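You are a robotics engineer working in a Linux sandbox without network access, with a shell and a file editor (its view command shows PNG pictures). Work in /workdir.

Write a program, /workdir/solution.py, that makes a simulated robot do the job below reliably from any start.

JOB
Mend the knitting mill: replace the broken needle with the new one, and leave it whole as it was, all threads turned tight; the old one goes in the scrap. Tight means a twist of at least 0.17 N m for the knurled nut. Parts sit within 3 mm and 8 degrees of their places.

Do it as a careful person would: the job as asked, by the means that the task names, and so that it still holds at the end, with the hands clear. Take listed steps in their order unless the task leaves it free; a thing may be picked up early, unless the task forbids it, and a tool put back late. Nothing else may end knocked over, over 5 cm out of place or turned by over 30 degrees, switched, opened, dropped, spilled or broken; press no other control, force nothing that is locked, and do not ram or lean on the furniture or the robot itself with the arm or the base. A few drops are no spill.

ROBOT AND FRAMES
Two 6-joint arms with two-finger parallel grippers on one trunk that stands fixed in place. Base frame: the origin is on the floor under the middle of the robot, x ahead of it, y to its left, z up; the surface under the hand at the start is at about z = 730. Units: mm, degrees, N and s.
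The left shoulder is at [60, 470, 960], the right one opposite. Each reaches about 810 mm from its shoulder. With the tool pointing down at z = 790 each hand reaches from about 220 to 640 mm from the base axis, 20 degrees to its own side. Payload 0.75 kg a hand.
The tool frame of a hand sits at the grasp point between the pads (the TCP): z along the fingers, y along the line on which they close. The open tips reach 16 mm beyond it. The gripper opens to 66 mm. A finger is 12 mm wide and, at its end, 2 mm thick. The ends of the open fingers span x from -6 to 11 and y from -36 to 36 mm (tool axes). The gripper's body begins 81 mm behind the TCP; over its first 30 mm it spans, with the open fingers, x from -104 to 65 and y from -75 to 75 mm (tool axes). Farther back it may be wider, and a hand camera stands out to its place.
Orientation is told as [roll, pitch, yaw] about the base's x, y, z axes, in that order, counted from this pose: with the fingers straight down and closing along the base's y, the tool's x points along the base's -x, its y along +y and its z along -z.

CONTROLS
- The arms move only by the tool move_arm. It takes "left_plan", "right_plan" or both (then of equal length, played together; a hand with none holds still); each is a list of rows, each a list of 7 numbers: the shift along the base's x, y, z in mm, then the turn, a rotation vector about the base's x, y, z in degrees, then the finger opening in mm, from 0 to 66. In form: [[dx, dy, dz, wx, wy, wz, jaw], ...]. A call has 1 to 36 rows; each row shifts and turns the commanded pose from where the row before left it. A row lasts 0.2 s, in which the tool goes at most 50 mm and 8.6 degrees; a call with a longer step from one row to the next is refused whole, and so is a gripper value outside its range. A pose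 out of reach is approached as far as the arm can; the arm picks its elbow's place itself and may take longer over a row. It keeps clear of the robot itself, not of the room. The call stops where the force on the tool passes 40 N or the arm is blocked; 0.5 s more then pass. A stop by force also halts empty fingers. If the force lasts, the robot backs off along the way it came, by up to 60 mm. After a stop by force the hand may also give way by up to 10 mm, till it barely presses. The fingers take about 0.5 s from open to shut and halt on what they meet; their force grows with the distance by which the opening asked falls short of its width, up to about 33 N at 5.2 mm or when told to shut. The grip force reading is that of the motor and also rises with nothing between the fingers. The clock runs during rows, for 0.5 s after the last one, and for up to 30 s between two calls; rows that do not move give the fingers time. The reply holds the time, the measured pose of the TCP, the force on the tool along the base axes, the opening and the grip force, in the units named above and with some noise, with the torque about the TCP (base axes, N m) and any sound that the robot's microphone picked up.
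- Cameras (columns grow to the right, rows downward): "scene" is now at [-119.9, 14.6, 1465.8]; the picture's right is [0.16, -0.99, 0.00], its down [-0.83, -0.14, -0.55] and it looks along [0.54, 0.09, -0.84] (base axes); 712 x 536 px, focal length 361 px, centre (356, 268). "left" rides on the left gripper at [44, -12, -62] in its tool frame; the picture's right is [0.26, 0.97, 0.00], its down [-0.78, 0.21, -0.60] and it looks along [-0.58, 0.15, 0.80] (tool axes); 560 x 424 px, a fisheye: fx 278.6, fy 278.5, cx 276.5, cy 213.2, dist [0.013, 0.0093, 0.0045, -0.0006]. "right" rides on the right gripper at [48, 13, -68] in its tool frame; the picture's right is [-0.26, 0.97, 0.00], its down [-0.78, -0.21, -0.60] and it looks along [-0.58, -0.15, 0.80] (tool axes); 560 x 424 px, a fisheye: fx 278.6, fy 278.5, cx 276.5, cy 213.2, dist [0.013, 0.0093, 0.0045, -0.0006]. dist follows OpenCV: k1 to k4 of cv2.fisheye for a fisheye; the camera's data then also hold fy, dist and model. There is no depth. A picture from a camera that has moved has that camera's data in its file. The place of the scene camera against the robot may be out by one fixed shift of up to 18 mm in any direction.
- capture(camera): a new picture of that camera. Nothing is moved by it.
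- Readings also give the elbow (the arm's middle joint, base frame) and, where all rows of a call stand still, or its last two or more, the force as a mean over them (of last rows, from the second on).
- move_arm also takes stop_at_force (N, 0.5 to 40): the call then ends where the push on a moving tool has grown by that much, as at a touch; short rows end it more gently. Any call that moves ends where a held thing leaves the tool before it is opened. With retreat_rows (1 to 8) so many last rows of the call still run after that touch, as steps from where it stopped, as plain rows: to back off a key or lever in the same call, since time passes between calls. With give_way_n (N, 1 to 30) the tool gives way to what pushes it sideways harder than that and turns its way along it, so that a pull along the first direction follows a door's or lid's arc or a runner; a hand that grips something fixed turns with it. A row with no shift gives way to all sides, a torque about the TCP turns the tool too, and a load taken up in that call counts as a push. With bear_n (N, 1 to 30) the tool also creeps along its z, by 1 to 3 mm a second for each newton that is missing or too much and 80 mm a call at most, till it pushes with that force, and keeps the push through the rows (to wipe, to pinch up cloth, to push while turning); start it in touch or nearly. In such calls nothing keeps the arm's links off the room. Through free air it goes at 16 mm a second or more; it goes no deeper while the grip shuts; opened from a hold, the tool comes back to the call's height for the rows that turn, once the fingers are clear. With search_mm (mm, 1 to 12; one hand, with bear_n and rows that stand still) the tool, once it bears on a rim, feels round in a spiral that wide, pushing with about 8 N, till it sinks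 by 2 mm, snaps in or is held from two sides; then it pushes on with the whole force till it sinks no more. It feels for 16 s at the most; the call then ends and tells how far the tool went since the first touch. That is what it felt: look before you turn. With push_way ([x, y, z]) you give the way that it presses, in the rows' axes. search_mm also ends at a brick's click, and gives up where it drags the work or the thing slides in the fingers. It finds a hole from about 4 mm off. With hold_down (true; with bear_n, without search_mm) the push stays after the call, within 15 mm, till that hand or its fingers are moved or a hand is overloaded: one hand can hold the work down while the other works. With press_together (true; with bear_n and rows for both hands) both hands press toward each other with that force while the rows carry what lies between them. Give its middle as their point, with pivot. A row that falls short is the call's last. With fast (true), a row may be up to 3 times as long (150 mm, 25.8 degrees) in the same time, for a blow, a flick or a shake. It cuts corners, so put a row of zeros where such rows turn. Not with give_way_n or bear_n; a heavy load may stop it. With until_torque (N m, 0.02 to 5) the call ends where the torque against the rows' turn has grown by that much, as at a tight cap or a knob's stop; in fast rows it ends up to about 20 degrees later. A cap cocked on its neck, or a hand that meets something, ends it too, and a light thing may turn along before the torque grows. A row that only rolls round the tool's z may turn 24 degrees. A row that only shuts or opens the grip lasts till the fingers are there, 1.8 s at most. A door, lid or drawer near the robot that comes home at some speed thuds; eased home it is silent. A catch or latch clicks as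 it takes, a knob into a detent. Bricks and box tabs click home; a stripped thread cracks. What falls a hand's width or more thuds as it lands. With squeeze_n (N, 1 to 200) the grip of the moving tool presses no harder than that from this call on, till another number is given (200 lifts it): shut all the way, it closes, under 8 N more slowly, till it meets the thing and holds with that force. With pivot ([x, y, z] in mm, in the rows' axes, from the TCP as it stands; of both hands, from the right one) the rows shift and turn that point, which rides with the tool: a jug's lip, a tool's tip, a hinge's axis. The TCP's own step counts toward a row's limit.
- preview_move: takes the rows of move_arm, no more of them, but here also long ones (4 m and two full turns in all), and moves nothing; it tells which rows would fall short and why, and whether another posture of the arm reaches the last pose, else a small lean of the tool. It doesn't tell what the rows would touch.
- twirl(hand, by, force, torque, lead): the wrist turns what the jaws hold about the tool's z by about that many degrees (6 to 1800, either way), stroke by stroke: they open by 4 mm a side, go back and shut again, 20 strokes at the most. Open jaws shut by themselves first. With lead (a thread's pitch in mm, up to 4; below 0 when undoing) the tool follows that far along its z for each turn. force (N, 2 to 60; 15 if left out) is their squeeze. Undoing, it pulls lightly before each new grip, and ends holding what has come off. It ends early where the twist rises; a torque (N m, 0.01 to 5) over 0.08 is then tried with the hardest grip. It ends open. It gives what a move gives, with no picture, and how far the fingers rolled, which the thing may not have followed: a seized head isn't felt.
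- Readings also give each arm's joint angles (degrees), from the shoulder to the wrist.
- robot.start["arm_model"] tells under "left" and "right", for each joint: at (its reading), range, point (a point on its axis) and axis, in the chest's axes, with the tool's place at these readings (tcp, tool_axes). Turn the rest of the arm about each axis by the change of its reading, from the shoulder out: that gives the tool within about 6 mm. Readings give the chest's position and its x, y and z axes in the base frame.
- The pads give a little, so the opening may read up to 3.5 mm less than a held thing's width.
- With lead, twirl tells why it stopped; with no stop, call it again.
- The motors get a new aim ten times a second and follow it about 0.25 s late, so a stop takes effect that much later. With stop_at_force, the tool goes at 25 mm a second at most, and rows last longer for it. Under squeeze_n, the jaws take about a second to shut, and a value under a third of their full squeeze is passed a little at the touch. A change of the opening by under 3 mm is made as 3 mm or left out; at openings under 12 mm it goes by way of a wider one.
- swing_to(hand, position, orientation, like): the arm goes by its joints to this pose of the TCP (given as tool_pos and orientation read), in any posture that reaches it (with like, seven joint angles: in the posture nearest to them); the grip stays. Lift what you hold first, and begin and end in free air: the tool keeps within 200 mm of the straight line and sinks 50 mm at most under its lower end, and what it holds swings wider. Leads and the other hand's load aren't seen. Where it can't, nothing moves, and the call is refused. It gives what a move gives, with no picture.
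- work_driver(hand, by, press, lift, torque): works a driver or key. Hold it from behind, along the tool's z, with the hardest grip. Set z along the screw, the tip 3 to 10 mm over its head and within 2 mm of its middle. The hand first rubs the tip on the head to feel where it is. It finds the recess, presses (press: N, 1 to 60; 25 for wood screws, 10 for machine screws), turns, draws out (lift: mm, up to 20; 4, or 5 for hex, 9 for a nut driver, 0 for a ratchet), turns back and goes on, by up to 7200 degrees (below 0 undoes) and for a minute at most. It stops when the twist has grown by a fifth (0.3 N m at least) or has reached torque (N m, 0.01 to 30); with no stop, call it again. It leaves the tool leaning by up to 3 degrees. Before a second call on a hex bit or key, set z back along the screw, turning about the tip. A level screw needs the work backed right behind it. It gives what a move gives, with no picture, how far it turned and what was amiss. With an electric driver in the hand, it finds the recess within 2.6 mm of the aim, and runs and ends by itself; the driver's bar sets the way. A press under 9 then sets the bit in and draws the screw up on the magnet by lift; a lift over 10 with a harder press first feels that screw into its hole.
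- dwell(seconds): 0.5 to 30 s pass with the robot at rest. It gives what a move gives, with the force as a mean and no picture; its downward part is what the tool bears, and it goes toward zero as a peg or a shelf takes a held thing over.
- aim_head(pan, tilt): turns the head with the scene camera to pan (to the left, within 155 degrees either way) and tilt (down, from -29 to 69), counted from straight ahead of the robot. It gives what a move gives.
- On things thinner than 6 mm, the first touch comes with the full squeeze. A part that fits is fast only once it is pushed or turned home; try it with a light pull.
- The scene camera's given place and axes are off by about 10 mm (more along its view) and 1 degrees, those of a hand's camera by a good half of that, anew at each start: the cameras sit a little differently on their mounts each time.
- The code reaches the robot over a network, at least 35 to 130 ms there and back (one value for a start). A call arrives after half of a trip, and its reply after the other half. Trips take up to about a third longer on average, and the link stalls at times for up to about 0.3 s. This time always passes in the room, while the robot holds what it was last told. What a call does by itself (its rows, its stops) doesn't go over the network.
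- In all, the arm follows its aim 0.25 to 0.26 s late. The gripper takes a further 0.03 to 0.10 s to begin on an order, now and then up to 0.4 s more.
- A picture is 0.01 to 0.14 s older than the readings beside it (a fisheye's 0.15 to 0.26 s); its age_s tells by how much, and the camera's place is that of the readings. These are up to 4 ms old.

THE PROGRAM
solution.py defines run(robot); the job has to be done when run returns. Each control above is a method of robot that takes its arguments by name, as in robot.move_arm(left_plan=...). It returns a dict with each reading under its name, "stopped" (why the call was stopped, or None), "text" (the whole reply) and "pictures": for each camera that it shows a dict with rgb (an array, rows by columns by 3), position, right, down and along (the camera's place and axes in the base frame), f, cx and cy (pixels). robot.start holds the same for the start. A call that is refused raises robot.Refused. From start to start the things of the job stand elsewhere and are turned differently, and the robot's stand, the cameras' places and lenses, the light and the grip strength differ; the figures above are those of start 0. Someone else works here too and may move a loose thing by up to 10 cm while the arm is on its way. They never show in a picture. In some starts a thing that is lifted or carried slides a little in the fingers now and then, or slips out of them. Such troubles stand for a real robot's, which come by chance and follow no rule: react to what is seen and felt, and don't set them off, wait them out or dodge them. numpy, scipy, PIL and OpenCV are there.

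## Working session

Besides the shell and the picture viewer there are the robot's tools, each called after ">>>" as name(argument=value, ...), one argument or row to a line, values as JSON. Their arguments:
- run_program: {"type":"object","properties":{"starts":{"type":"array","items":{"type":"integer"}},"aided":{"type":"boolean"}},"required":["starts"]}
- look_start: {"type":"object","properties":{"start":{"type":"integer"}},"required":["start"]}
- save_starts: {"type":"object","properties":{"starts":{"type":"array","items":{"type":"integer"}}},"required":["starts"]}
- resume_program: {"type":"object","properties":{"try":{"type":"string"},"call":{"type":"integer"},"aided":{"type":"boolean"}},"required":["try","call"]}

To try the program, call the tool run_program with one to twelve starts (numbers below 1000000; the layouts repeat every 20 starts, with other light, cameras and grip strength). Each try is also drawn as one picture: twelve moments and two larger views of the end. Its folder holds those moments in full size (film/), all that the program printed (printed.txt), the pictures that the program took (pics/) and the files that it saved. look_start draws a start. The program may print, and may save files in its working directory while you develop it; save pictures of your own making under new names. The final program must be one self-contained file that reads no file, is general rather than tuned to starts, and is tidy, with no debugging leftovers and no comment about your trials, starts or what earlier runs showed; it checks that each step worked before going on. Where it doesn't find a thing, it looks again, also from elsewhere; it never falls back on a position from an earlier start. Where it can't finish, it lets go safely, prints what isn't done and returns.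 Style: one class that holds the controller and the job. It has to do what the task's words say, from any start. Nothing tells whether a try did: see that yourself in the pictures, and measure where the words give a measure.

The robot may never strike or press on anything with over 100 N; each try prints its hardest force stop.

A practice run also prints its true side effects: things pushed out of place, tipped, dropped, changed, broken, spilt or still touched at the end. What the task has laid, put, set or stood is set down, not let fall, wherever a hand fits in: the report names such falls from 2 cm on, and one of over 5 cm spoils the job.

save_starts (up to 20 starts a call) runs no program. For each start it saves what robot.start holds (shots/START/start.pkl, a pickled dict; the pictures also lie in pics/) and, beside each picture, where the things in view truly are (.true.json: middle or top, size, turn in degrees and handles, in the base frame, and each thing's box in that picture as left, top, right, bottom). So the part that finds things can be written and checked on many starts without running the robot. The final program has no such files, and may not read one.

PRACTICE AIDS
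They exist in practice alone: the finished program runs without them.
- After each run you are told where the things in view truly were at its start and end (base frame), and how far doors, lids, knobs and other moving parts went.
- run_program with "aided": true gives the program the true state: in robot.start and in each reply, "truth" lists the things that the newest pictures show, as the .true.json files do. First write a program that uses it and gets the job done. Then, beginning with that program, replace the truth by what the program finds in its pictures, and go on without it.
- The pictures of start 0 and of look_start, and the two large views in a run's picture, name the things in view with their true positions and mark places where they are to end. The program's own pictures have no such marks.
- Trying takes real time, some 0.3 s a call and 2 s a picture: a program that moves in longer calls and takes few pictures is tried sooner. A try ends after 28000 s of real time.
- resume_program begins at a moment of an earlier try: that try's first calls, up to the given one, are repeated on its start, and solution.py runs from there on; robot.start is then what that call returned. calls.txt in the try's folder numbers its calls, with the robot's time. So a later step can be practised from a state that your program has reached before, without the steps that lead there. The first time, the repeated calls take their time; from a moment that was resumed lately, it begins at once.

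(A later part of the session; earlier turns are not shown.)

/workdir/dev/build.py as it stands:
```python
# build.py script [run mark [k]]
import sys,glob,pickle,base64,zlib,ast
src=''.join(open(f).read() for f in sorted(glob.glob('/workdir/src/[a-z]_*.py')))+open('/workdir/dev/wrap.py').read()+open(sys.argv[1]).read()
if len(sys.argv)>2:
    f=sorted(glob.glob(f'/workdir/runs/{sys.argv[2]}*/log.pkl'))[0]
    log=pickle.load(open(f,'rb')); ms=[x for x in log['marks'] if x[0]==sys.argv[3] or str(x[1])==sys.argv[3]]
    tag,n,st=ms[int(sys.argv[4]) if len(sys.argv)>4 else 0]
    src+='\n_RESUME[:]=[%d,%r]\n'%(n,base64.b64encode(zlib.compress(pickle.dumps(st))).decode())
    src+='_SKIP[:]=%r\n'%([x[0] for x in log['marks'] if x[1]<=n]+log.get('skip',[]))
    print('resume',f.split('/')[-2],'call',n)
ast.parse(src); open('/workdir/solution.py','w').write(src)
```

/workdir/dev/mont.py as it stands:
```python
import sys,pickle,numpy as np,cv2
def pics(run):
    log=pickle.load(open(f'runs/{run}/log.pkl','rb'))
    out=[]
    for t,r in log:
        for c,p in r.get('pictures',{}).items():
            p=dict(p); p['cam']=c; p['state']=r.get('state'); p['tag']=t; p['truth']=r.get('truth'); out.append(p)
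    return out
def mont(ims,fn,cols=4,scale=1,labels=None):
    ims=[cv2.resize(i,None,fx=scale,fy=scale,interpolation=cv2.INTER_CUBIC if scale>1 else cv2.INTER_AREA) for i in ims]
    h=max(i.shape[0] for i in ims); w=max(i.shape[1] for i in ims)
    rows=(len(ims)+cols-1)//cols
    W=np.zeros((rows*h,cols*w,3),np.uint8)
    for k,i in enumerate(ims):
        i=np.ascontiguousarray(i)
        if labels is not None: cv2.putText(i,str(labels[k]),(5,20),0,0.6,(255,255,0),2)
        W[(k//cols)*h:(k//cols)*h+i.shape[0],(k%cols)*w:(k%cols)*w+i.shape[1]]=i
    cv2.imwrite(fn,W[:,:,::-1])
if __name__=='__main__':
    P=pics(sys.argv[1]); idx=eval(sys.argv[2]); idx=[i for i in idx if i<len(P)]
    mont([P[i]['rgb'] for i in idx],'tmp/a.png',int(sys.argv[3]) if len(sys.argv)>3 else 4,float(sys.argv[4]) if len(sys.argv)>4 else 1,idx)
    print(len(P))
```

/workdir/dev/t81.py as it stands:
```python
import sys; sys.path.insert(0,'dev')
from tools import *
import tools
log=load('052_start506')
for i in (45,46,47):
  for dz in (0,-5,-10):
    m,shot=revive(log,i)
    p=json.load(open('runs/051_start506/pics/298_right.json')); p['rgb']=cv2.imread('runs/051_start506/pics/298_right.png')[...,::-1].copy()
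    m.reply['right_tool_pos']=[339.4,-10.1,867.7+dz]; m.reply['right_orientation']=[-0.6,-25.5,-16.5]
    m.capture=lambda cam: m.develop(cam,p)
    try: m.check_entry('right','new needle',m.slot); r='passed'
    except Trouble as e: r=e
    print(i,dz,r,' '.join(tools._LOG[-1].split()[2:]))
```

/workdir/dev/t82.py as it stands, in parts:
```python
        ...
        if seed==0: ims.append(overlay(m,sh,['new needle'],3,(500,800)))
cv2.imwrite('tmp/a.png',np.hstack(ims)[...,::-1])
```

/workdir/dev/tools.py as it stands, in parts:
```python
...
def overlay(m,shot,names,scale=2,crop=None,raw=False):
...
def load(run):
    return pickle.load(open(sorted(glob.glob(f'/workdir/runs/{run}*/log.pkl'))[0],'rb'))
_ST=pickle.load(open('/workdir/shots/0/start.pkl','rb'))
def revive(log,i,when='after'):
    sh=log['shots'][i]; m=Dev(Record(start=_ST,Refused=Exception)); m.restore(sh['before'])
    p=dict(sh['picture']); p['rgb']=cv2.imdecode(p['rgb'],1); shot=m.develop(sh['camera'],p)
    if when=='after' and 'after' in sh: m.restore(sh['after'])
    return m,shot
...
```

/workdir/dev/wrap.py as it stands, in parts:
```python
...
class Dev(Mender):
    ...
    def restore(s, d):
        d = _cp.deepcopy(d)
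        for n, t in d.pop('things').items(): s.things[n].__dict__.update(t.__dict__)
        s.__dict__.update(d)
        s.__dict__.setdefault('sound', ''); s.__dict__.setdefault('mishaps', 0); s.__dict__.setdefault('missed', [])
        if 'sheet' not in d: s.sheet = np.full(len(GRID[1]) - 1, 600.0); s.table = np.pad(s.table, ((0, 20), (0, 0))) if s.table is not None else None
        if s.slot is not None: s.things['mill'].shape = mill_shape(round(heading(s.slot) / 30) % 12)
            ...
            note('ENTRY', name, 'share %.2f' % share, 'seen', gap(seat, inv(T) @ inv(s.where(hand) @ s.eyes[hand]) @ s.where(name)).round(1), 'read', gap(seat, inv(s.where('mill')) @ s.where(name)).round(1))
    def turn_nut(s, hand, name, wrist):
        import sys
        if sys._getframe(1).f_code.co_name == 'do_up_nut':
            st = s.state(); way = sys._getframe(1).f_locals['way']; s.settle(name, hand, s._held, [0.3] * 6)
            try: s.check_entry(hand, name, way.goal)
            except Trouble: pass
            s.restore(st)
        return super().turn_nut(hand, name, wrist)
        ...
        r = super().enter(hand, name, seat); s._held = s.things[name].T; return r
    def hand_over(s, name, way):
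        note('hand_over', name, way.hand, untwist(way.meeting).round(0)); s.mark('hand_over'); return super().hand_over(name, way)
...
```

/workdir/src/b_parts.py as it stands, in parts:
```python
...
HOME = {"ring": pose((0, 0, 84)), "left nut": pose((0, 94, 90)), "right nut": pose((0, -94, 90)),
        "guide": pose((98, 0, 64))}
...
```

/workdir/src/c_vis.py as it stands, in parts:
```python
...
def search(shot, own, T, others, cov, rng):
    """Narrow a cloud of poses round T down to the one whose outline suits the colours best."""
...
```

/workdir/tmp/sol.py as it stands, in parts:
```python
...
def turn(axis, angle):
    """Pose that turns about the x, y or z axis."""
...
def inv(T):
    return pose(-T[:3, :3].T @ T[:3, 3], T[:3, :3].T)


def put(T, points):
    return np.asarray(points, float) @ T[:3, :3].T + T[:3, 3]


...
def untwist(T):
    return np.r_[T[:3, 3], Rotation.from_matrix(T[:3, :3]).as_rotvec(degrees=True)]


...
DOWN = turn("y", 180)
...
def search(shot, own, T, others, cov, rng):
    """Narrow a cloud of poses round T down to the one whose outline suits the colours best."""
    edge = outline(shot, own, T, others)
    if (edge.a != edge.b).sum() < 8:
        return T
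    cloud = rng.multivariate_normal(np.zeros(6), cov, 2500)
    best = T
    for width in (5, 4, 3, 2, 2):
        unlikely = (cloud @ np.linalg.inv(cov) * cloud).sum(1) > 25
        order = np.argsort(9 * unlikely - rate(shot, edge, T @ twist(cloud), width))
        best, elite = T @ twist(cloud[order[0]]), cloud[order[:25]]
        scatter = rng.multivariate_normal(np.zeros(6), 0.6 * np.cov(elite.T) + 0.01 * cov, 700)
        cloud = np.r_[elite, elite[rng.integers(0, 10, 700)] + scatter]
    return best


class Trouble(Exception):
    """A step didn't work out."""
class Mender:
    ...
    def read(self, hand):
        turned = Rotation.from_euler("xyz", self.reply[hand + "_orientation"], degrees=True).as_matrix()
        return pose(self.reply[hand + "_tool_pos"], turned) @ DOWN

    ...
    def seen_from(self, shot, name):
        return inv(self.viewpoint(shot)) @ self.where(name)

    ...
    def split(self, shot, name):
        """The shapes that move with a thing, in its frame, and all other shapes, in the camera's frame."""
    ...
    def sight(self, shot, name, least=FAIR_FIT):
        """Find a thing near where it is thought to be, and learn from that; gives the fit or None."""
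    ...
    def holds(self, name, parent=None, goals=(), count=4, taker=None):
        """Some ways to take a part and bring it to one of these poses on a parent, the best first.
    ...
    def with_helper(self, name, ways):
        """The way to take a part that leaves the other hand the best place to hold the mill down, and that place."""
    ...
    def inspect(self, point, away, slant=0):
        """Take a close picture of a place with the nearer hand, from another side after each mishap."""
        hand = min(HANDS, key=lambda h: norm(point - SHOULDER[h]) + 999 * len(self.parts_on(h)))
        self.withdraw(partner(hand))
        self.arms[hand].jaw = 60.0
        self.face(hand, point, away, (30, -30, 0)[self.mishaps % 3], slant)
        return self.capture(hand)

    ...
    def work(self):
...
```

```bash
cd /workdir && cat > dev/t86.py <<'EOF'
import sys; sys.path.insert(0,'dev')
from tools import *
import sol, inspect
new=sol.search; ns=dict(vars(sol)); exec(inspect.getsource(new).replace('9 * unlikely','0'),ns); old=ns['search']
log=load('046_start417'); ims=[]
for i in (10,76):
    for tag,fn in (('old',old),('new',new)):
        sol.search=fn
        for seed in range(4):
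            m,shot=revive(log,i,'before'); m.rng=np.random.default_rng(seed); m.sight(shot,'mill'); T0=m.seen_from(shot,'guide'); m.sight(shot,'guide')
            print(i,tag,seed,untwist(inv(T0)@m.seen_from(shot,'guide')).round(1),[(round(float(q),2),float(untwist(inv(T0)@T)[2].round(1))) for n,T,q in m.shots[-1]['fits'] if n=='guide'])
        ims.append(overlay(m,shot,['guide'],2,(450,700)))
cv2.imwrite('tmp/a.png',np.hstack(ims)[...,::-1])
EOF
python dev/t86.py; grep -A12 "pic 10 right guide\|pic 76 right guide" runs/046_start417/notes.txt | cut -c9-130 | tr -s ' '
```

```text
10 old 0 [ 0.6  0.6 -4.   0.4 -0.1  0.1] [(0.46, -0.9), (0.64, -4.0)]
10 old 1 [ 0.6  0.6 -4.   0.4 -0.1  0.1] [(0.46, -0.9), (0.64, -4.0)]
10 old 2 [ 0.6  0.6 -4.   0.4 -0.1  0.1] [(0.46, -0.9), (0.64, -4.0)]
10 old 3 [ 0.6  0.6 -4.   0.4 -0.1  0.1] [(0.46, -0.9), (0.64, -4.0)]
10 new 0 [ 0.6  0.6 -4.   0.4 -0.1  0.1] [(0.46, -0.9), (0.64, -4.0)]
10 new 1 [ 0.6  0.6 -4.   0.4 -0.1  0.1] [(0.46, -0.9), (0.64, -4.0)]
10 new 2 [ 0.6  0.6 -4.   0.4 -0.1  0.1] [(0.46, -0.9), (0.64, -4.0)]
10 new 3 [ 0.6  0.6 -4.   0.4 -0.1  0.1] [(0.46, -0.9), (0.64, -4.0)]
76 old 0 [-1.1 -0.1 -4.1 -0.1  0.4 -0.2] [(0.56, -0.5), (0.8, -4.1)]
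76 old 1 [-1.1 -0.1 -4.1 -0.1  0.4 -0.2] [(0.56, -0.5), (0.8, -4.1)]
76 old 2 [-1.1 -0.1 -4.1 -0.1  0.4 -0.2] [(0.56, -0.5), (0.8, -4.1)]
76 old 3 [-1.1 -0.1 -4.1 -0.1  0.4 -0.2] [(0.56, -0.5), (0.8, -4.1)]
76 new 0 [-1.1 -0.1 -4.1 -0.1  0.4 -0.2] [(0.56, -0.5), (0.8, -4.1)]
76 new 1 [-1.1 -0.1 -4.1 -0.1  0.4 -0.2] [(0.56, -0.5), (0.8, -4.1)]
76 new 2 [-1.1 -0.1 -4.1 -0.1  0.4 -0.2] [(0.56, -0.5), (0.8, -4.1)]
76 new 3 [-1.1 -0.1 -4.1 -0.1  0.4 -0.2] [(0.56, -0.5), (0.8, -4.1)]
 pic 10 right guide True 0.63 0.7 [-0.2 0.2 -6.8 -0. 0. -0.2]
 pic 11 right mill True 0.62 0.59 [-0.1 -0.1 0. 0. 0.1 -0. ]
 pic 11 right guide True 0.6 0.58 [-0. -0.1 -0. -0.1 0. 0. ]
 sink guide (15, 2, 20) [ 0.3 0.5 23.9 0.1 0. 0.2]
 sink 0.0 [-0.3 -0.8 17.4 -0.3 -0.1 -0.1] [2.5, 2.1, 8.4]
 sink 0.0 [-0.3 -0.9 17.3 -0.3 -0.1 -0.1] [-1.3, -1.2, 10.1]
 sink 2.0 [-0.4 -1.5 17. -0.5 -0.2 -0.1] [3.6, 1.5, 17.0]
 pic 12 right mill True 0.63 0.61 [-0.2 -0.1 -0. -0. 0. -0. ]
 pic 12 right guide True 0.66 0.69 [-0.1 -0.1 0.1 -0.1 0.1 0. ]
 sink guide (15, 2, 20) [-0.3 -0.6 24.5 -0.3 0. -0.1]
 sink 0.0 [ 0.8 -2.2 18.5 -0.3 -0.2 0.3] [-1.6, -1.9, 7.4]
 sink 0.0 [ 0.8 -2.3 18.4 -0.3 -0.2 0.2] [0.7, -0.3, 11.6]
 sink 2.0 [ 0.1 -2.6 17.4 -0.4 -0.3 -0.2] [1.5, 1.8, 15.1]

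 pic 76 right guide True 0.86 0.89 [-2.1 -0.2 -6.3 -0.1 1.2 -0. ]
 pic 77 right mill True 0.73 0.68 [ 0.1 0. 0.1 -0. -0. 0. ]
 pic 77 right guide True 0.84 0.84 [ 0. -0.2 -0. -0.2 -0. -0. ]
 sink guide (15, 2, 20) [-0.1 0.2 24. -0.1 0.1 -0.1]
 sink 0.0 [ 0.2 -1.1 16.2 0. -0. -0.2] [-1.8, -0.5, 6.5]
 sink 0.0 [-0.5 -0.7 15.5 0.1 0.1 -0.3] [1.5, 2.0, 12.0]
 sink guide (1, 2, 20) [-0.5 -0.7 15.5 0.1 0.1 -0.3]
 sink 0.0 [-0.8 -0.6 8.8 0.1 -0.2 -0.1] [1.6, 1.1, 6.0]
 sink 0.0 [-1. -0.7 1. -0. -0.1 0.1] [2.6, 1.6, 5.2]
 pic 78 right mill True 0.72 0.73 [ 0.1 -0. 0.1 -0. -0. 0. ]
 pic 78 right guide True 0.83 0.95 [ 0. -0. 0.8 0.2 -0.1 -0.3]
 pic 79 right mill True 0.93 0.87 [-0.3 -0.5 -0.2 -0.1 0. 0. ]
 press right 0 [103.2 1.7 127. ] [4.6, 4.4, 12.5]
```

```bash
cd /workdir && rm -rf runs/052_*/pics runs/050_start50[0-57-9]/pics && python - <<'EOF'
import re
w=open('dev/wrap.py').read()
a=w.index("    def turn_nut(s, hand, name, wrist):"); b=w.index("    def hand_over(s, name, way):")
open('dev/wrap.py','w').write(w[:a]+w[b:])
EOF
cat > dev/refuse.py <<'EOF'
def script(m):
    check, count = m.check_entry, [0]
    def once(hand, name, seat):
        check(hand, name, seat); count[0] += 1
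        if count[0] % 2: raise Trouble("test refusal")
    m.check_entry = once
    m.work()
EOF
python dev/t81.py | cut -c1-110; python dev/build.py dev/refuse.py
```

```text
45 0 the new needle has missed its seat ENTRY new needle share 0.70 seen [ 2.5 3.3 28.8 2.6 3.8 0.4] read [ 1.
45 -5 the new needle has missed its seat ENTRY new needle share 0.69 seen [ 2.4 3.3 28.8 2.6 3.8 0.4] read [ 1
45 -10 the new needle has missed its seat ENTRY new needle share 0.67 seen [ 2.5 3.3 28.9 2.5 3.7 0.4] read [ 
46 0 the new needle has missed its seat ENTRY new needle share 0.70 seen [ 5.6 1.6 30.7 0.8 0.4 0.6] read [ 4.
46 -5 the new needle has missed its seat ENTRY new needle share 0.68 seen [ 3.9 2.5 29.6 1.5 1.8 0.6] read [ 3
46 -10 the new needle has missed its seat ENTRY new needle share 0.68 seen [ 2.3 3.5 27.6 1.1 1. 1.8] read [ 1
47 0 the new needle has missed its seat ENTRY new needle share 0.69 seen [ 5.5 1.6 31. 0.6 0.1 0.7] read [ 4.8
47 -5 the new needle has missed its seat ENTRY new needle share 0.69 seen [ 4.1 2.4 30.7 1.3 1.4 0.7] read [ 3
47 -10 the new needle has missed its seat ENTRY new needle share 0.69 seen [ 4.2 2.4 30.7 1.4 1.4 0.8] read [ 
```

>>> run_program(
  starts=[453,454,455,466],
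)

```text
start 453: the program ran to its end; ended at 1118 s after 651 calls; force stops 0; side effects: none; picture: runs/053_start453/film.png
truly, at the start (base frame, mm): knitting mill middle [312.0, 84.0, 779.0], turned -93.0 degrees; needle middle [306.0, 30.0, 816.0], turned -93.0 degrees; needle middle [334.0, 36.0, 816.0], turned -63.0 degrees; needle middle [354.0, 55.0, 816.0], turned -33.0 degrees; needle middle [363.0, 82.0, 816.0], turned -3.0 degrees; needle middle [357.0, 109.0, 816.0], turned 27.0 degrees; needle middle [338.0, 130.0, 816.0], turned 57.0 degrees; needle middle [312.0, 138.0, 816.0], turned 87.0 degrees; needle middle [285.0, 132.0, 816.0], turned 117.0 degrees; needle middle [525.0, -206.0, 774.0], turned -95.0 degrees; needle middle [255.0, 87.0, 816.0], turned 177.0 degrees; needle middle [261.0, 60.0, 816.0], turned -153.0 degrees; needle middle [280.0, 39.0, 816.0], turned -123.0 degrees; needle ring middle [309.0, 84.0, 828.0], turned -93.0 degrees; yarn guide middle [391.0, 80.0, 825.0], turned -93.0 degrees; knurled nut middle [314.0, 178.0, 830.0], turned -93.0 degrees
truly, at the end (base frame, mm): knitting mill middle [311.0, 86.0, 779.0], turned -93.0 degrees; needle middle [305.0, 32.0, 816.0], turned -93.0 degrees; needle middle [332.0, 38.0, 816.0], turned -63.0 degrees; needle middle [353.0, 57.0, 816.0], turned -33.0 degrees; needle middle [361.0, 84.0, 816.0], turned -3.0 degrees; needle middle [356.0, 111.0, 816.0], turned 27.0 degrees; needle middle [337.0, 132.0, 816.0], turned 57.0 degrees; needle middle [310.0, 140.0, 816.0], turned 87.0 degrees; needle middle [283.0, 134.0, 816.0], turned 117.0 degrees; needle middle [262.0, 115.0, 816.0], turned 147.0 degrees; needle middle [254.0, 89.0, 816.0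], turned 177.0 degrees; needle middle [260.0, 62.0, 816.0], turned -153.0 degrees; needle middle [278.0, 41.0, 816.0], turned -123.0 degrees; needle ring middle [307.0, 86.0, 828.0], turned -93.0 degrees; yarn guide middle [389.0, 82.0, 825.0], turned -92.0 degrees; knurled nut middle [312.0, 180.0, 830.0], turned -119.0 degrees
turn_guide_aside: test refusal
fit_needle: the front of the new needle isn't to be made out
fit_needle: test refusal
fit_ring: test refusal
fit_guide: test refusal
The mill is mended.

start 454: the program ran to its end; ended at 1100 s after 630 calls; force stops 0; side effects: none; picture: runs/053_start454/film.png
truly, at the start (base frame, mm): knitting mill middle [303.0, 33.0, 779.0], turned -67.0 degrees; needle middle [321.0, -18.0, 816.0], turned -67.0 degrees; needle middle [343.0, -1.0, 816.0], turned -37.0 degrees; needle middle [354.0, 25.0, 816.0], turned -7.0 degrees; needle middle [350.0, 53.0, 816.0], turned 23.0 degrees; needle middle [333.0, 75.0, 816.0], turned 53.0 degrees; needle middle [307.0, 85.0, 816.0], turned 83.0 degrees; needle middle [279.0, 82.0, 816.0], turned 113.0 degrees; needle middle [257.0, 64.0, 816.0], turned 143.0 degrees; needle middle [520.0, -283.0, 774.0], turned -94.0 degrees; needle middle [250.0, 11.0, 816.0], turned -157.0 degrees; needle middle [268.0, -11.0, 816.0], turned -127.0 degrees; needle middle [293.0, -22.0, 816.0], turned -97.0 degrees; needle ring middle [300.0, 32.0, 828.0], turned -67.0 degrees; yarn guide middle [375.0, 63.0, 825.0], turned -67.0 degrees; knurled nut middle [264.0, 118.0, 830.0], turned -67.0 degrees
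truly, at the end (base frame, mm): knitting mill middle [305.0, 30.0, 779.0], turned -70.0 degrees; needle middle [321.0, -22.0, 816.0], turned -70.0 degrees; needle middle [343.0, -6.0, 816.0], turned -40.0 degrees; needle middle [355.0, 20.0, 816.0], turned -10.0 degrees; needle middle [353.0, 48.0, 816.0], turned 20.0 degrees; needle middle [337.0, 70.0, 816.0], turned 50.0 degrees; needle middle [311.0, 82.0, 816.0], turned 80.0 degrees; needle middle [283.0, 79.0, 816.0], turned 110.0 degrees; needle middle [261.0, 63.0, 816.0], turned 140.0 degrees; needle middle [249.0, 38.0, 816.0], turned 170.0 degrees; needle middle [252.0, 10.0, 816.0], turned -160.0 degrees; needle middle [268.0, -13.0, 816.0], turned -130.0 degrees; needle middle [293.0, -24.0, 816.0], turned -100.0 degrees; needle ring middle [303.0, 28.0, 828.0], turned -70.0 degrees; yarn guide middle [379.0, 57.0, 825.0], turned -70.0 degrees; knurled nut middle [270.0, 117.0, 830.0], turned 8.0 degrees
turn_guide_aside: test refusal
fit_needle: test refusal
fit_ring: the ring isn't where it was
fit_ring: test refusal
fit_guide: test refusal
The mill is mended.

start 455: the program ran to its end; ended at 1046 s after 583 calls; force stops 0; side effects: none; picture: runs/053_start455/film.png
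truly, at the start (base frame, mm): knitting mill middle [328.0, -52.0, 779.0], turned -113.0 degrees; needle middle [304.0, -100.0, 816.0], turned -113.0 degrees; needle middle [332.0, -104.0, 816.0], turned -83.0 degrees; needle middle [358.0, -93.0, 816.0], turned -53.0 degrees; needle middle [375.0, -71.0, 816.0], turned -23.0 degrees; needle middle [379.0, -44.0, 816.0], turned 7.0 degrees; needle middle [368.0, -18.0, 816.0], turned 37.0 degrees; needle middle [346.0, -1.0, 816.0], turned 67.0 degrees; needle middle [319.0, 3.0, 816.0], turned 97.0 degrees; needle middle [484.0, -265.0, 774.0], turned -106.0 degrees; needle middle [276.0, -29.0, 816.0], turned 157.0 degrees; needle middle [272.0, -57.0, 816.0], turned -173.0 degrees; needle middle [282.0, -83.0, 816.0], turned -143.0 degrees; needle ring middle [325.0, -50.0, 828.0], turned -113.0 degrees; yarn guide middle [401.0, -82.0, 825.0], turned -113.0 degrees; knurled nut middle [362.0, 36.0, 830.0], turned -113.0 degrees
truly, at the end (base frame, mm): knitting mill middle [329.0, -52.0, 779.0], turned -114.0 degrees; needle middle [304.0, -100.0, 816.0], turned -114.0 degrees; needle middle [331.0, -105.0, 816.0], turned -85.0 degrees; needle middle [357.0, -95.0, 816.0], turned -54.0 degrees; needle middle [375.0, -73.0, 816.0], turned -24.0 degrees; needle middle [379.0, -46.0, 816.0], turned 6.0 degrees; needle middle [369.0, -20.0, 816.0], turned 36.0 degrees; needle middle [348.0, -2.0, 816.0], turned 66.0 degrees; needle middle [320.0, 2.0, 816.0], turned 96.0 degrees; needle middle [294.0, -7.0, 816.0], turned 126.0 degrees; needle middle [277.0, -29.0, 816.0], turned 156.0 degrees; needle middle [272.0, -57.0, 816.0], turned -174.0 degrees; needle middle [282.0, -83.0, 816.0], turned -144.0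 degrees; needle ring middle [326.0, -51.0, 828.0], turned -114.0 degrees; yarn guide middle [400.0, -84.0, 825.0], turned -114.0 degrees; knurled nut middle [364.0, 35.0, 830.0], turned -13.0 degrees
turn_guide_aside: test refusal
fit_needle: test refusal
fit_ring: test refusal
fit_guide: test refusal
The mill is mended.

start 466: the program ran to its end; ended at 1449 s after 788 calls; force stops 4, the hardest at 48 N; side effects: none; picture: runs/053_start466/film.png
truly, at the start (base frame, mm): knitting mill middle [380.0, -39.0, 779.0], turned -81.0 degrees; needle middle [385.0, -93.0, 816.0], turned -81.0 degrees; needle middle [410.0, -81.0, 816.0], turned -51.0 degrees; needle middle [427.0, -59.0, 816.0], turned -21.0 degrees; needle middle [430.0, -31.0, 816.0], turned 9.0 degrees; needle middle [419.0, -5.0, 816.0], turned 39.0 degrees; needle middle [396.0, 11.0, 816.0], turned 69.0 degrees; needle middle [368.0, 14.0, 816.0], turned 99.0 degrees; needle middle [343.0, 3.0, 816.0], turned 129.0 degrees; needle middle [520.0, -250.0, 774.0], turned -87.0 degrees; needle middle [323.0, -47.0, 816.0], turned -171.0 degrees; needle middle [334.0, -73.0, 816.0], turned -141.0 degrees; needle middle [357.0, -90.0, 816.0], turned -111.0 degrees; needle ring middle [377.0, -39.0, 828.0], turned -81.0 degrees; yarn guide middle [457.0, -27.0, 825.0], turned -81.0 degrees; knurled nut middle [362.0, 54.0, 830.0], turned -81.0 degrees
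truly, at the end (base frame, mm): knitting mill middle [391.0, -36.0, 779.0], turned -81.0 degrees; needle middle [396.0, -90.0, 816.0], turned -81.0 degrees; needle middle [422.0, -79.0, 816.0], turned -51.0 degrees; needle middle [438.0, -56.0, 816.0], turned -21.0 degrees; needle middle [441.0, -28.0, 816.0], turned 9.0 degrees; needle middle [429.0, -3.0, 816.0], turned 37.0 degrees; needle middle [406.0, 14.0, 816.0], turned 69.0 degrees; needle middle [378.0, 16.0, 816.0], turned 99.0 degrees; needle middle [353.0, 5.0, 816.0], turned 129.0 degrees; needle middle [337.0, -18.0, 816.0], turned 159.0 degrees; needle middle [334.0, -46.0, 816.0], turned -171.0 degrees; needle middle [346.0, -71.0, 816.0], turned -141.0 degrees; needle middle [368.0, -87.0, 816.0], turned -111.0 degrees; needle ring middle [388.0, -37.0, 828.0], turned -81.0 degrees; yarn guide middle [468.0, -23.0, 825.0], turned -81.0 degrees; knurled nut middle [372.0, 56.0, 830.0], turned 19.0 degrees
turn_guide_aside: the guide won't come
turn_guide_aside: the guide won't come
turn_guide_aside: the guide won't come
turn_guide_aside: the guide won't come
turn_guide_aside: test refusal
fit_needle: test refusal
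fit_ring: test refusal
fit_guide: test refusal
The mill is mended.
```

```bash
cd /workdir; sed -n '/mark survey/,/mark turn_guide_aside/p' runs/053_start466/notes.txt | grep -v "pic .* True" | sed 's/^ *\([0-9]*\) *[0-9]* /\1 /' | tr -s ' ' | cut -c1-150 | head -150
```

```text
20 == mark survey old needle t 46.8
25 press left 0 [-16.7 61.9 93.8] [0.1, -2.4, 6.2]
26 press left 8 [-16.9 63.4 93.3] [1.8, -1.7, 20.8]
26 grip right guide [ 0. 0. 54. 0. -32. 0.] [ 54. 45. 68. -30. 48. 62.]
34 reach grip False 3 [-0.7 0.2 -2.2] [ 0.7 -0.3 0.3 0.2 -0. 0. ]
36 draw -0.0 [-0.6 -1.5 0.2 -0.2 0.3 -0.3] [1.9, 1.3, -4.7] 14.8
37 draw -2.0 [-0.6 -1.5 0.2 -0.2 0.3 -0.3] [-0.7, 1.5, -8.9] 14.8
38 draw -4.0 [-0.6 -1.2 0.4 -0.3 0.2 -0.1] [-4.1, -3.2, -12.9] 14.8
39 draw -6.0 [-1.2 0.6 2.2 -0.7 0. 0.4] [-5.7, -2.4, -21.1] 14.8
40 draw 0 [-0.4 0.2 0.4 -0.1 0.1 0.2] [6.5, 10.9, -7.3] 14.8
41 press left 11 [-16.5 64. 93.8] [8.7, -11.8, 27.3]
42 draw -0.0 [-1.1 -2.1 0.3 -0.4 0.5 -0.4] [1.7, 2.9, -12.4] 14.8
43 draw -2.0 [-1.2 -1.4 0.8 -0.6 0.3 -0.3] [1.5, 0.5, -14.1] 14.8
44 draw -4.0 [-0.4 -0.2 0.6 -0.5 -0.1 0.1] [16.1, 27.5, -15.2] 14.8
45 draw -6.0 [-0.3 -0.2 0.7 -0.6 -0.2 0.2] [5.6, 11.6, -19.9] 14.8
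46 draw -8.0 [-0.7 -0.1 1.4 -0.9 -0.5 0.4] [3.0, 11.6, -22.5] 14.8
47 draw 0 [-0.2 -0.1 0.7 -0.3 -0.2 0.5] [2.0, 3.1, -5.8] 14.8
48 press left 14 [-16.8 65.2 93.4] [8.5, -8.2, 32.7]
49 draw -0.0 [-0.5 -1.1 0.1 -0.2 0.3 -0.2] [4.3, 3.4, -11.4] 14.8
50 draw -2.0 [-0.6 -0.9 0.2 -0.2 0.3 -0.2] [3.7, 2.7, -15.4] 14.8
51 draw -4.0 [-0.7 -1.1 0.5 -0.4 0. -0.2] [0.0, -1.8, -18.8] 14.8
52 ! move_arm ['t: 100.7', 'stops so far: 1, the hardest at 48 N', 'stopped in row 3 (left hand): the force on the tool passed its limit at 48 N (the 
52 draw -6.0 [-1.1 -1. 1.6 -0.5 0. -0.4] [3.0, 5.9, -0.6] 14.8
53 draw 0 [-0.9 0.3 0.7 -0.1 0.2 -0. ] [7.6, 12.4, -11.4] 14.8
53 TROUBLE Trouble("the guide won't come") ['turn_guide_aside']
53 == mark trouble t 102.0
64 == mark recovered t 129.3
69 press left 0 [-16.8 61.4 94.2] [-3.5, 6.5, 7.0]
70 press left 8 [-16.6 62.4 93.7] [1.0, 0.6, 21.9]
70 grip right guide [ 0. 0. 54. 0. -32. 0.] [ 55. 44. 69. -32. 48. 64.]
77 reach grip False 3 [-1.4 -1.4 -1.8] [ 0.7 0.2 0.7 0.1 0.1 -0.2]
79 draw -0.0 [-0.1 0. -0.1 -0. 0.1 0. ] [1.5, 0.5, -9.9] 14.8
80 draw -2.0 [-1.1 -1.3 0.8 -0.4 0.4 -0.2] [-6.6, -9.2, -14.2] 14.8
81 draw -4.0 [-1.3 -0.4 1.3 -0.5 0.2 0.1] [4.7, 9.7, -15.3] 14.8
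82 draw -6.0 [-0.4 1.1 1.3 -0.5 -0.3 0.6] [7.1, 17.0, -17.6] 14.8
83 draw 0 [ 0.4 0.6 0.2 -0.1 -0. 0.4] [8.4, 15.0, -2.1] 14.8
84 press left 11 [-16.5 63.1 93.8] [8.8, -14.8, 26.7]
85 draw -0.0 [-0.5 -0.2 0.3 0. 0.3 0.1] [9.6, 17.4, -8.1] 14.8
86 draw -2.0 [-1.5 -0.9 0.9 -0.3 0.2 -0. ] [-3.8, -5.3, -14.9] 14.8
87 draw -4.0 [-1.7 -0.7 1.3 -0.5 0.1 0.1] [-4.5, -4.8, -17.5] 14.8
88 draw -6.0 [-1.9 1.5 2.9 -0.8 -0.2 0.7] [-1.3, 5.2, -18.4] 14.8
89 draw -8.0 [-2.2 2. 3.6 -0.9 -0.6 0.8] [4.9, 16.3, -20.6] 14.8
90 draw 0 [-1.1 1.5 1.7 -0.1 -0. 0.4] [7.9, 12.9, -4.2] 14.8
91 press left 14 [-17. 66.3 93.4] [2.8, 1.9, 33.4]
92 draw -0.0 [-0.2 -0.3 0. -0. 0.1 0. ] [1.3, 0.7, -11.0] 14.8
93 draw -2.0 [-0.9 -1.7 0.8 -0.4 0.4 -0.3] [-7.6, -10.8, -13.9] 15.2
94 ! move_arm ['t: 183.7', 'stops so far: 2, the hardest at 48 N', 'stopped in row 3 (left hand): the force on the tool passed its limit at 48 N (the 
94 draw -4.0 [-1.1 -1.1 1.2 -0.5 0.3 -0.1] [2.8, 5.4, -1.3] 14.8
95 draw 0 [-0.4 -1. -0.1 -0.1 0.2 -0.1] [5.2, 7.9, -10.5] 14.8
95 TROUBLE Trouble("the guide won't come") ['turn_guide_aside']
95 == mark trouble t 185.0
106 == mark recovered t 212.1
111 press left 0 [-16.5 61.7 94.5] [0.1, 1.0, 8.1]
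112 press left 8 [-16.5 63.7 93.8] [5.7, -12.0, 19.6]
112 grip right guide [ 0. 0. 54. 0. -32. 0.] [ 55. 44. 69. -32. 47. 64.]
121 draw -0.0 [-0.6 -1.3 0.5 -0.2 0.6 -0.2] [-4.4, -8.8, -9.1] 14.8
122 draw -2.0 [-0.7 -1.3 0.9 -0.4 0.2 -0.3] [13.5, 19.4, -6.5] 14.8
123 draw -4.0 [-0.6 0.3 1.1 -0.3 0.1 0.3] [12.7, 22.0, -10.7] 14.8
124 draw -6.0 [-0.7 0.2 1.4 -0.5 -0.1 0.3] [2.2, 4.8, -15.0] 14.8
125 draw 0 [-0.2 -0.1 0.4 0.1 0. 0.1] [12.3, 19.2, -0.6] 14.8
126 press left 11 [-15.9 64.9 93.7] [2.4, 5.1, 28.7]
127 draw -0.0 [-0.1 -0.2 0.1 0. 0.2 0.1] [2.1, 2.6, -8.5] 14.8
128 draw -2.0 [-0.6 -1.3 0.1 -0.2 0.2 -0.2] [0.3, 0.4, -11.4] 14.8
129 draw -4.0 [-1. -1.1 1. -0.6 0.2 -0.1] [-0.8, 2.8, -14.3] 14.8
130 draw -6.0 [-1. -0.2 1.6 -0.7 -0.3 0.1] [8.9, 20.0, -18.0] 14.8
131 draw -8.0 [-0.8 0.2 1.9 -0.7 -0.5 0.4] [2.7, 12.3, -21.6] 14.8
132 draw 0 [ 0.2 0.4 0.1 0.1 -0.1 0.3] [11.8, 19.7, -4.2] 14.8
133 press left 14 [-16.3 65.5 93.6] [4.4, -4.5, 33.7]
134 draw -0.0 [-1. -1.8 0.4 -0.2 0.4 -0.3] [-0.9, -1.7, -12.9] 14.8
135 draw -2.0 [-1.7 -2.7 1.2 -0.6 0.6 -0.5] [-10.5, -15.0, -16.9] 15.2
136 ! move_arm ['t: 267.4', 'stops so far: 3, the hardest at 48 N', 'stopped in row 2 (left hand): the force on the tool passed its limit at 48 N (the
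136 draw -4.0 [-1.9 -2.2 1.3 -0.4 0.6 -0.5] [3.7, 5.3, -0.7] 14.8
137 draw 0 [-0.6 -0.1 0.1 0.1 0.1 -0.1] [3.6, 5.8, -0.2] 14.8
137 TROUBLE Trouble("the guide won't come") ['turn_guide_aside']
137 == mark trouble t 268.7
148 == mark recovered t 294.3
153 press left 0 [-17.5 60.2 94.4] [-4.7, 7.5, 8.0]
154 press left 8 [-17.3 63.9 93.4] [6.6, -12.5, 21.1]
154 grip right guide [ 0. 0. 54. 0. -32. 0.] [ 55. 44. 69. -31. 47. 62.]
161 reach grip False 3 [-0.4 -1.2 -1.2] [-0.1 0.3 -1.5 -0.1 0. 0.4]
163 draw -0.0 [-1.3 -2.5 0.4 -0.5 0.5 -0.6] [-4.2, -6.4, -6.2] 15.2
164 draw -2.0 [-1. -1.5 0.5 -0.4 0.3 -0.2] [11.5, 18.8, -5.1] 15.2
165 draw -4.0 [-1. -0.7 0.9 -0.4 0.2 0. ] [-2.3, -0.6, -11.1] 15.2
166 draw -6.0 [-1.6 0.5 2.5 -0.8 -0.2 0.5] [-8.0, -6.5, -19.9] 15.2
167 draw 0 [-0.2 -1.1 -0.3 0.3 -0.2 -0.3] [15.5, 23.0, -5.5] 15.2
168 press left 11 [-17.3 66.8 93.7] [1.8, 11.9, 29.1]
169 draw -0.0 [-0.3 -1.7 -0.1 -0.2 0.3 -0.3] [13.5, 21.3, -11.2] 14.8
170 draw -2.0 [-0.4 -1.5 0.2 -0.3 0.1 -0.1] [3.9, 4.7, -14.2] 14.8
171 draw -4.0 [-0.5 -1.1 0.6 -0.4 -0. -0.1] [2.1, 3.1, -17.1] 14.8
172 draw -6.0 [-0.7 -0.1 1.1 -0.5 -0.3 0.1] [-0.1, 6.6, -19.5] 14.8
173 draw -8.0 [-1. 1. 2.5 -0.7 -0.4 0.6] [-4.3, 2.1, -23.6] 14.8
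174 draw 0 [ 0.1 -0.8 -0.4 0.1 -0.1 -0.3] [10.4, 14.8, -5.8] 14.8
175 press left 14 [-18.9 66.9 93.9] [-0.7, 4.8, 37.4]
176 draw -0.0 [-0.8 -1.9 0.4 -0.3 0.5 -0.5] [4.6, 5.9, -11.3] 14.8
177 ! move_arm ['t: 349.1', 'stops so far: 4, the hardest at 48 N', 'stopped in row 3 (left hand): the force on the tool passed its limit at 47 N (the
177 draw -2.0 [-0.6 -1.3 0.6 -0.3 0.4 -0.4] [3.7, 4.5, -0.2] 14.8
178 draw -4.0 [-1.1 1. 2.5 -0.6 -0.2 0.4] [11.3, 19.7, -19.9] 14.8
179 draw -6.0 [ 0.9 1.3 3.9 -0.7 -0.7 0.5] [7.5, 17.6, -22.2] 14.8
180 ! move_arm ['t: 353.1', 'stops so far: 5, the hardest at 48 N', 'stopped in row 3 (right hand): the arm was blocked; the commanded pose is now the
180 draw -8.0 [ 5.6 3.9 12.6 -0.9 -1.6 1.1] [4.9, 8.8, 0.0] 14.8
181 draw 0 [ 5.8 2.4 11.6 0.4 -1.3 0.9] [12.8, 14.9, -6.7] 14.8
181 TROUBLE Trouble("the guide won't come") ['turn_guide_aside']
181 == mark trouble t 354.4
192 == mark recovered t 379.7
197 press left 0 [-16.3 60.9 94.6] [-0.3, -0.8, 5.7]
198 press left 8 [-16.3 62. 94.1] [6.1, -10.4, 21.0]
198 grip right guide [ 0. 0. 54. 0. -32. 0.] [ 54. 47. 64. -30. 48. 59.]
206 draw -0.0 [-0.1 -0.1 -0.1 -0. 0.1 0. ] [7.1, 9.7, -10.2] 14.8
207 draw -2.0 [-0.4 -0.6 0.2 -0.1 0.1 -0.1] [6.4, 9.7, -14.5] 14.8
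208 draw -4.0 [-0.5 -0.5 0.8 -0.3 0.1 -0.1] [-4.8, -5.6, -18.1] 14.8
209 draw -6.0 [-1.4 1.1 2.5 -0.7 -0.3 0.6] [-0.4, 3.8, -19.7] 14.8
210 draw 0 [-0.6 0.2 0.5 0.1 -0.3 0.4] [14.3, 23.1, -4.1] 14.8
211 press left 11 [-15.8 64.1 93.8] [3.7, 3.4, 28.9]
212 draw -0.0 [ 0.1 -1.3 0.1 -0.2 0.3 -0.1] [3.7, 4.3, -11.3] 14.8
213 draw -2.0 [-0. -1.4 0.3 -0.2 0.2 -0.3] [2.6, 2.8, -13.6] 14.8
214 draw -4.0 [-0.8 -1.4 1. -0.5 0.1 -0.1] [-4.7, -6.6, -19.1] 14.8
215 draw -6.0 [-0.6 -0.6 1.6 -0.5 -0.2 0. ] [-1.0, 5.8, -21.1] 14.8
216 ! move_arm ['t: 427.3', 'heard: pop', 'stops so far: 5, the hardest at 48 N']
216 draw -8.0 [ 3.2 2.4 7.2 -0.7 -1.2 1. ] [-1.1, 5.6, -20.2] 14.8
217 draw -0.0 [ 1.6 1. 21.3 0.5 -0.1 -0. ] [9.3, 15.4, -5.8] 14.8
227 sink guide (15, 2, 20) [-0.4 0.3 23.2 0.1 -0.2 0.1]
228 sink 0.0 [-0.2 0.1 17.3 -0.2 0.2 0.2] [-18.9, -16.4, 2.0]
229 sink 0.0 [ 0.6 -0.1 15. -0. -0.2 -0. ] [-3.7, -2.8, 3.7]
229 sink guide (1, 2, 20) [ 0.6 -0.1 15. -0. -0.2 -0. ]
230 sink 0.0 [ 0.1 -0.1 7.7 0.1 0. 0.1] [-12.4, -9.0, 2.2]
231 sink 0.0 [ 0.1 -0.5 1.6 -0.1 0. -0.1] [4.3, 3.9, 4.7]
232 ENTRY guide share 0.71 seen [ 0. -0.6 1.6 -0.5 0.3 0.1] read [ 0. -0.6 1.7 -0.7 0.3 0. ]
232 TROUBLE Trouble('test refusal') ['turn_guide_aside', 'seat', 'once']
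232 == mark trouble t 456.3
233 draw -0.0 [ 0.1 -0.7 6.8 0.1 0.1 0.4] [15.9, 13.2, -5.1] 14.8
234 draw -0.0 [ 1.1 -0.4 19.7 -0.1 -0.5 0.4] [3.2, 2.6, -6.7] 14.8
235 draw -0.0 [ 1.8 0.3 32.8 0. -0.5 0.4] [1.9, 1.4, -8.4] 14.8
236 draw -0.0 [ 1.4 0.4 40. -0. -0.5 0.5] [-0.5, 0.7, -8.2] 14.8
238 == mark recovered t 468.3
246 sink guide (15, 2, 20) [ 0.3 0.8 24.6 0.3 -0.1 0. ]
247 sink 0.0 [-0. 0.5 17.6 -0.2 -0.4 -0. ] [10.4, 8.8, 4.2]
248 sink 0.0 [-0. 0.4 17.5 -0.2 -0.4 -0. ] [-3.8, -2.8, 4.1]
249 sink 2.0 [-0.2 0.3 17.5 -0.3 -0.3 0.2] [-7.7, -5.1, 8.4]
256 sink guide (15, 2, 20) [-0.4 0.6 24.5 0. -0.1 -0.1]
257 sink 0.0 [ 1.5 -1.1 21.1 -0.2 -0.3 0.3] [-20.2, -17.0, 1.3]
258 sink 0.0 [ 1.4 -2.2 17.4 -0.5 -0.5 -0.2] [17.7, 11.2, 8.8]
259 sink 0.0 [ 1.5 -1.2 17.4 -0.3 -0.4 0. ] [1.5, 0.2, 8.0]
260 sink 2.0 [-0.5 -0.1 10.6 -0.7 0.4 0.4] [6.7, 8.1, 5.4]
260 sink guide (1, 2, 20) [-0.5 -0.1 10.6 -0.7 0.4 0.4]
261 sink 0.0 [-0.1 -0.8 8.2 -0.4 0.1 0.3] [-14.5, -12.4, 4.4]
262 sink 0.0 [-0. -0.7 5.6 -0.2 0.1 0.1] [-21.0, -17.6, 3.4]
263 sink 0.0 [ 0.1 -0.7 5.4 -0.3 -0.1 0.3] [2.9, 2.3, 6.0]
264 sink 2.0 [-0.2 -0.8 1.1 -0.2 -0.2 -0.3] [16.5, 13.6, 11.1]
265 ENTRY guide share 0.69 seen [ 0.1 -0.2 1. -0.2 -0.1 -0.4] read [ 0.5 -0.7 1. -0.2 0.1 -0.4]
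269 == mark turn_guide_aside guide t 510.0
```

```bash
cd /workdir && python - <<'EOF'
import glob,re,numpy as np,collections
R=collections.defaultdict(list)
for f in sorted(glob.glob('runs/0[45]*/notes.txt')+glob.glob('runs/03[67]*/notes.txt')):
    L=open(f).read().split('\n'); press=draw=None; ang=None
    for i,l in enumerate(L):
        m=re.search(r'press (\w+) (\d+) \[(.*?)\]',l)
        if m: press=int(m[2]); p=np.array(m[3].split(),float); ang=m[1][0]+str(round(np.degrees(np.arctan2(p[1],p[0]))))
        if 'heard: pop' in l and ang:
            d=re.search(r'draw (\S+)',L[i+1]); s=int(re.search(r'start(\d+)',f)[1])
            R[s%20].append(f'{ang}:{press}/{-float(d[1]):.0f}' if d else '?'); break
for k in sorted(R): print(k,' '.join(R[k]))
EOF
cat > dev/t87.py <<'EOF'
import sys; sys.path.insert(0,'dev')
from tools import *
for run in sys.argv[1:]:
    log=load(run); m=Dev(Record(start=pickle.load(open('/workdir/shots/0/start.pkl','rb')),Refused=Exception)); m.restore([x for x in log['marks'] if x[0].startswith('survey')][0][2])
    name='guide'; seats=[HOME[name] @ turn("z", a) for a in (90, -90)]
    for way in m.holds(name,'mill',seats,12):
        try:
            w,P=m.with_helper(name,[way]); p=put(P,(3.5,0,16)); r=round(np.degrees(np.arctan2(p[1],p[0])))
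        except Trouble: r=None
        print(run,way.hand,untwist(way.G@DOWN)[3:].round(0),round(way.merit),r)
EOF
timeout 500 python dev/t87.py 053_start466
```

```text
0 r-45:8/2 r-43:8/2 r-45:8/2 r-44:8/0
1 r-46:8/2 r-46:8/2 r-43:8/4 r-45:8/0
2 r-57:8/0 r-57:8/2 r-57:8/0 r-58:8/10 r-56:8/6 r-56:8/0
3 r-57:8/0 r-41:8/0 r-42:8/2 r-44:8/4
4 l66:8/2 l66:8/0 l66:8/4 l65:8/0
5 l62:8/2 l62:8/0 l62:8/0 l62:8/0
6 l105:8/4 l105:8/4 l102:11/-0 l105:11/8 l105:8/6 l104:11/8
7 l104:11/8 l104:8/6 l105:8/6 l104:8/4 l104:8/6
8 r-43:8/2 r-41:8/0 r-43:8/0 r-43:8/0
9 r-57:8/2 r-56:8/8 r-58:8/0 r-57:8/2
10 r-46:8/2 r-43:8/4 r-45:8/2 r-45:8/6
11 l66:8/6 l66:8/8 l66:8/2 l66:8/2 l65:8/2
12 r-45:8/2 r-44:8/2 r-44:8/4 r-43:8/0 r-48:8/2
13 r-43:8/0 r-46:8/0 r-45:8/0 r-43:8/2
14 r-44:8/0 r-43:8/4 r-44:8/2 r-43:8/0
15 l63:8/4 l63:8/4 l62:8/4 l62:8/0
16 l105:12/4 l105:8/6 l105:8/4
17 l62:8/0 l62:8/4 l63:6/0
18 r-42:8/0 r-42:8/0 r-41:8/2 r-42:8/2
19 r-45:8/6 r-43:8/2 r-44:8/2
053_start466 right [  0. -32.   0.] 55 105
053_start466 right [  0. -24.   0.] 55 105
053_start466 right [  0. -40.   0.] 54 104
053_start466 right [  0. -16.   0.] 53 105
053_start466 right [  0. -48.   0.] 51 104
053_start466 right [-25.   0. 178.] 51 105
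053_start466 left [  0. -40.   0.] 40 -116
053_start466 left [  0. -48.   0.] 38 -116
```

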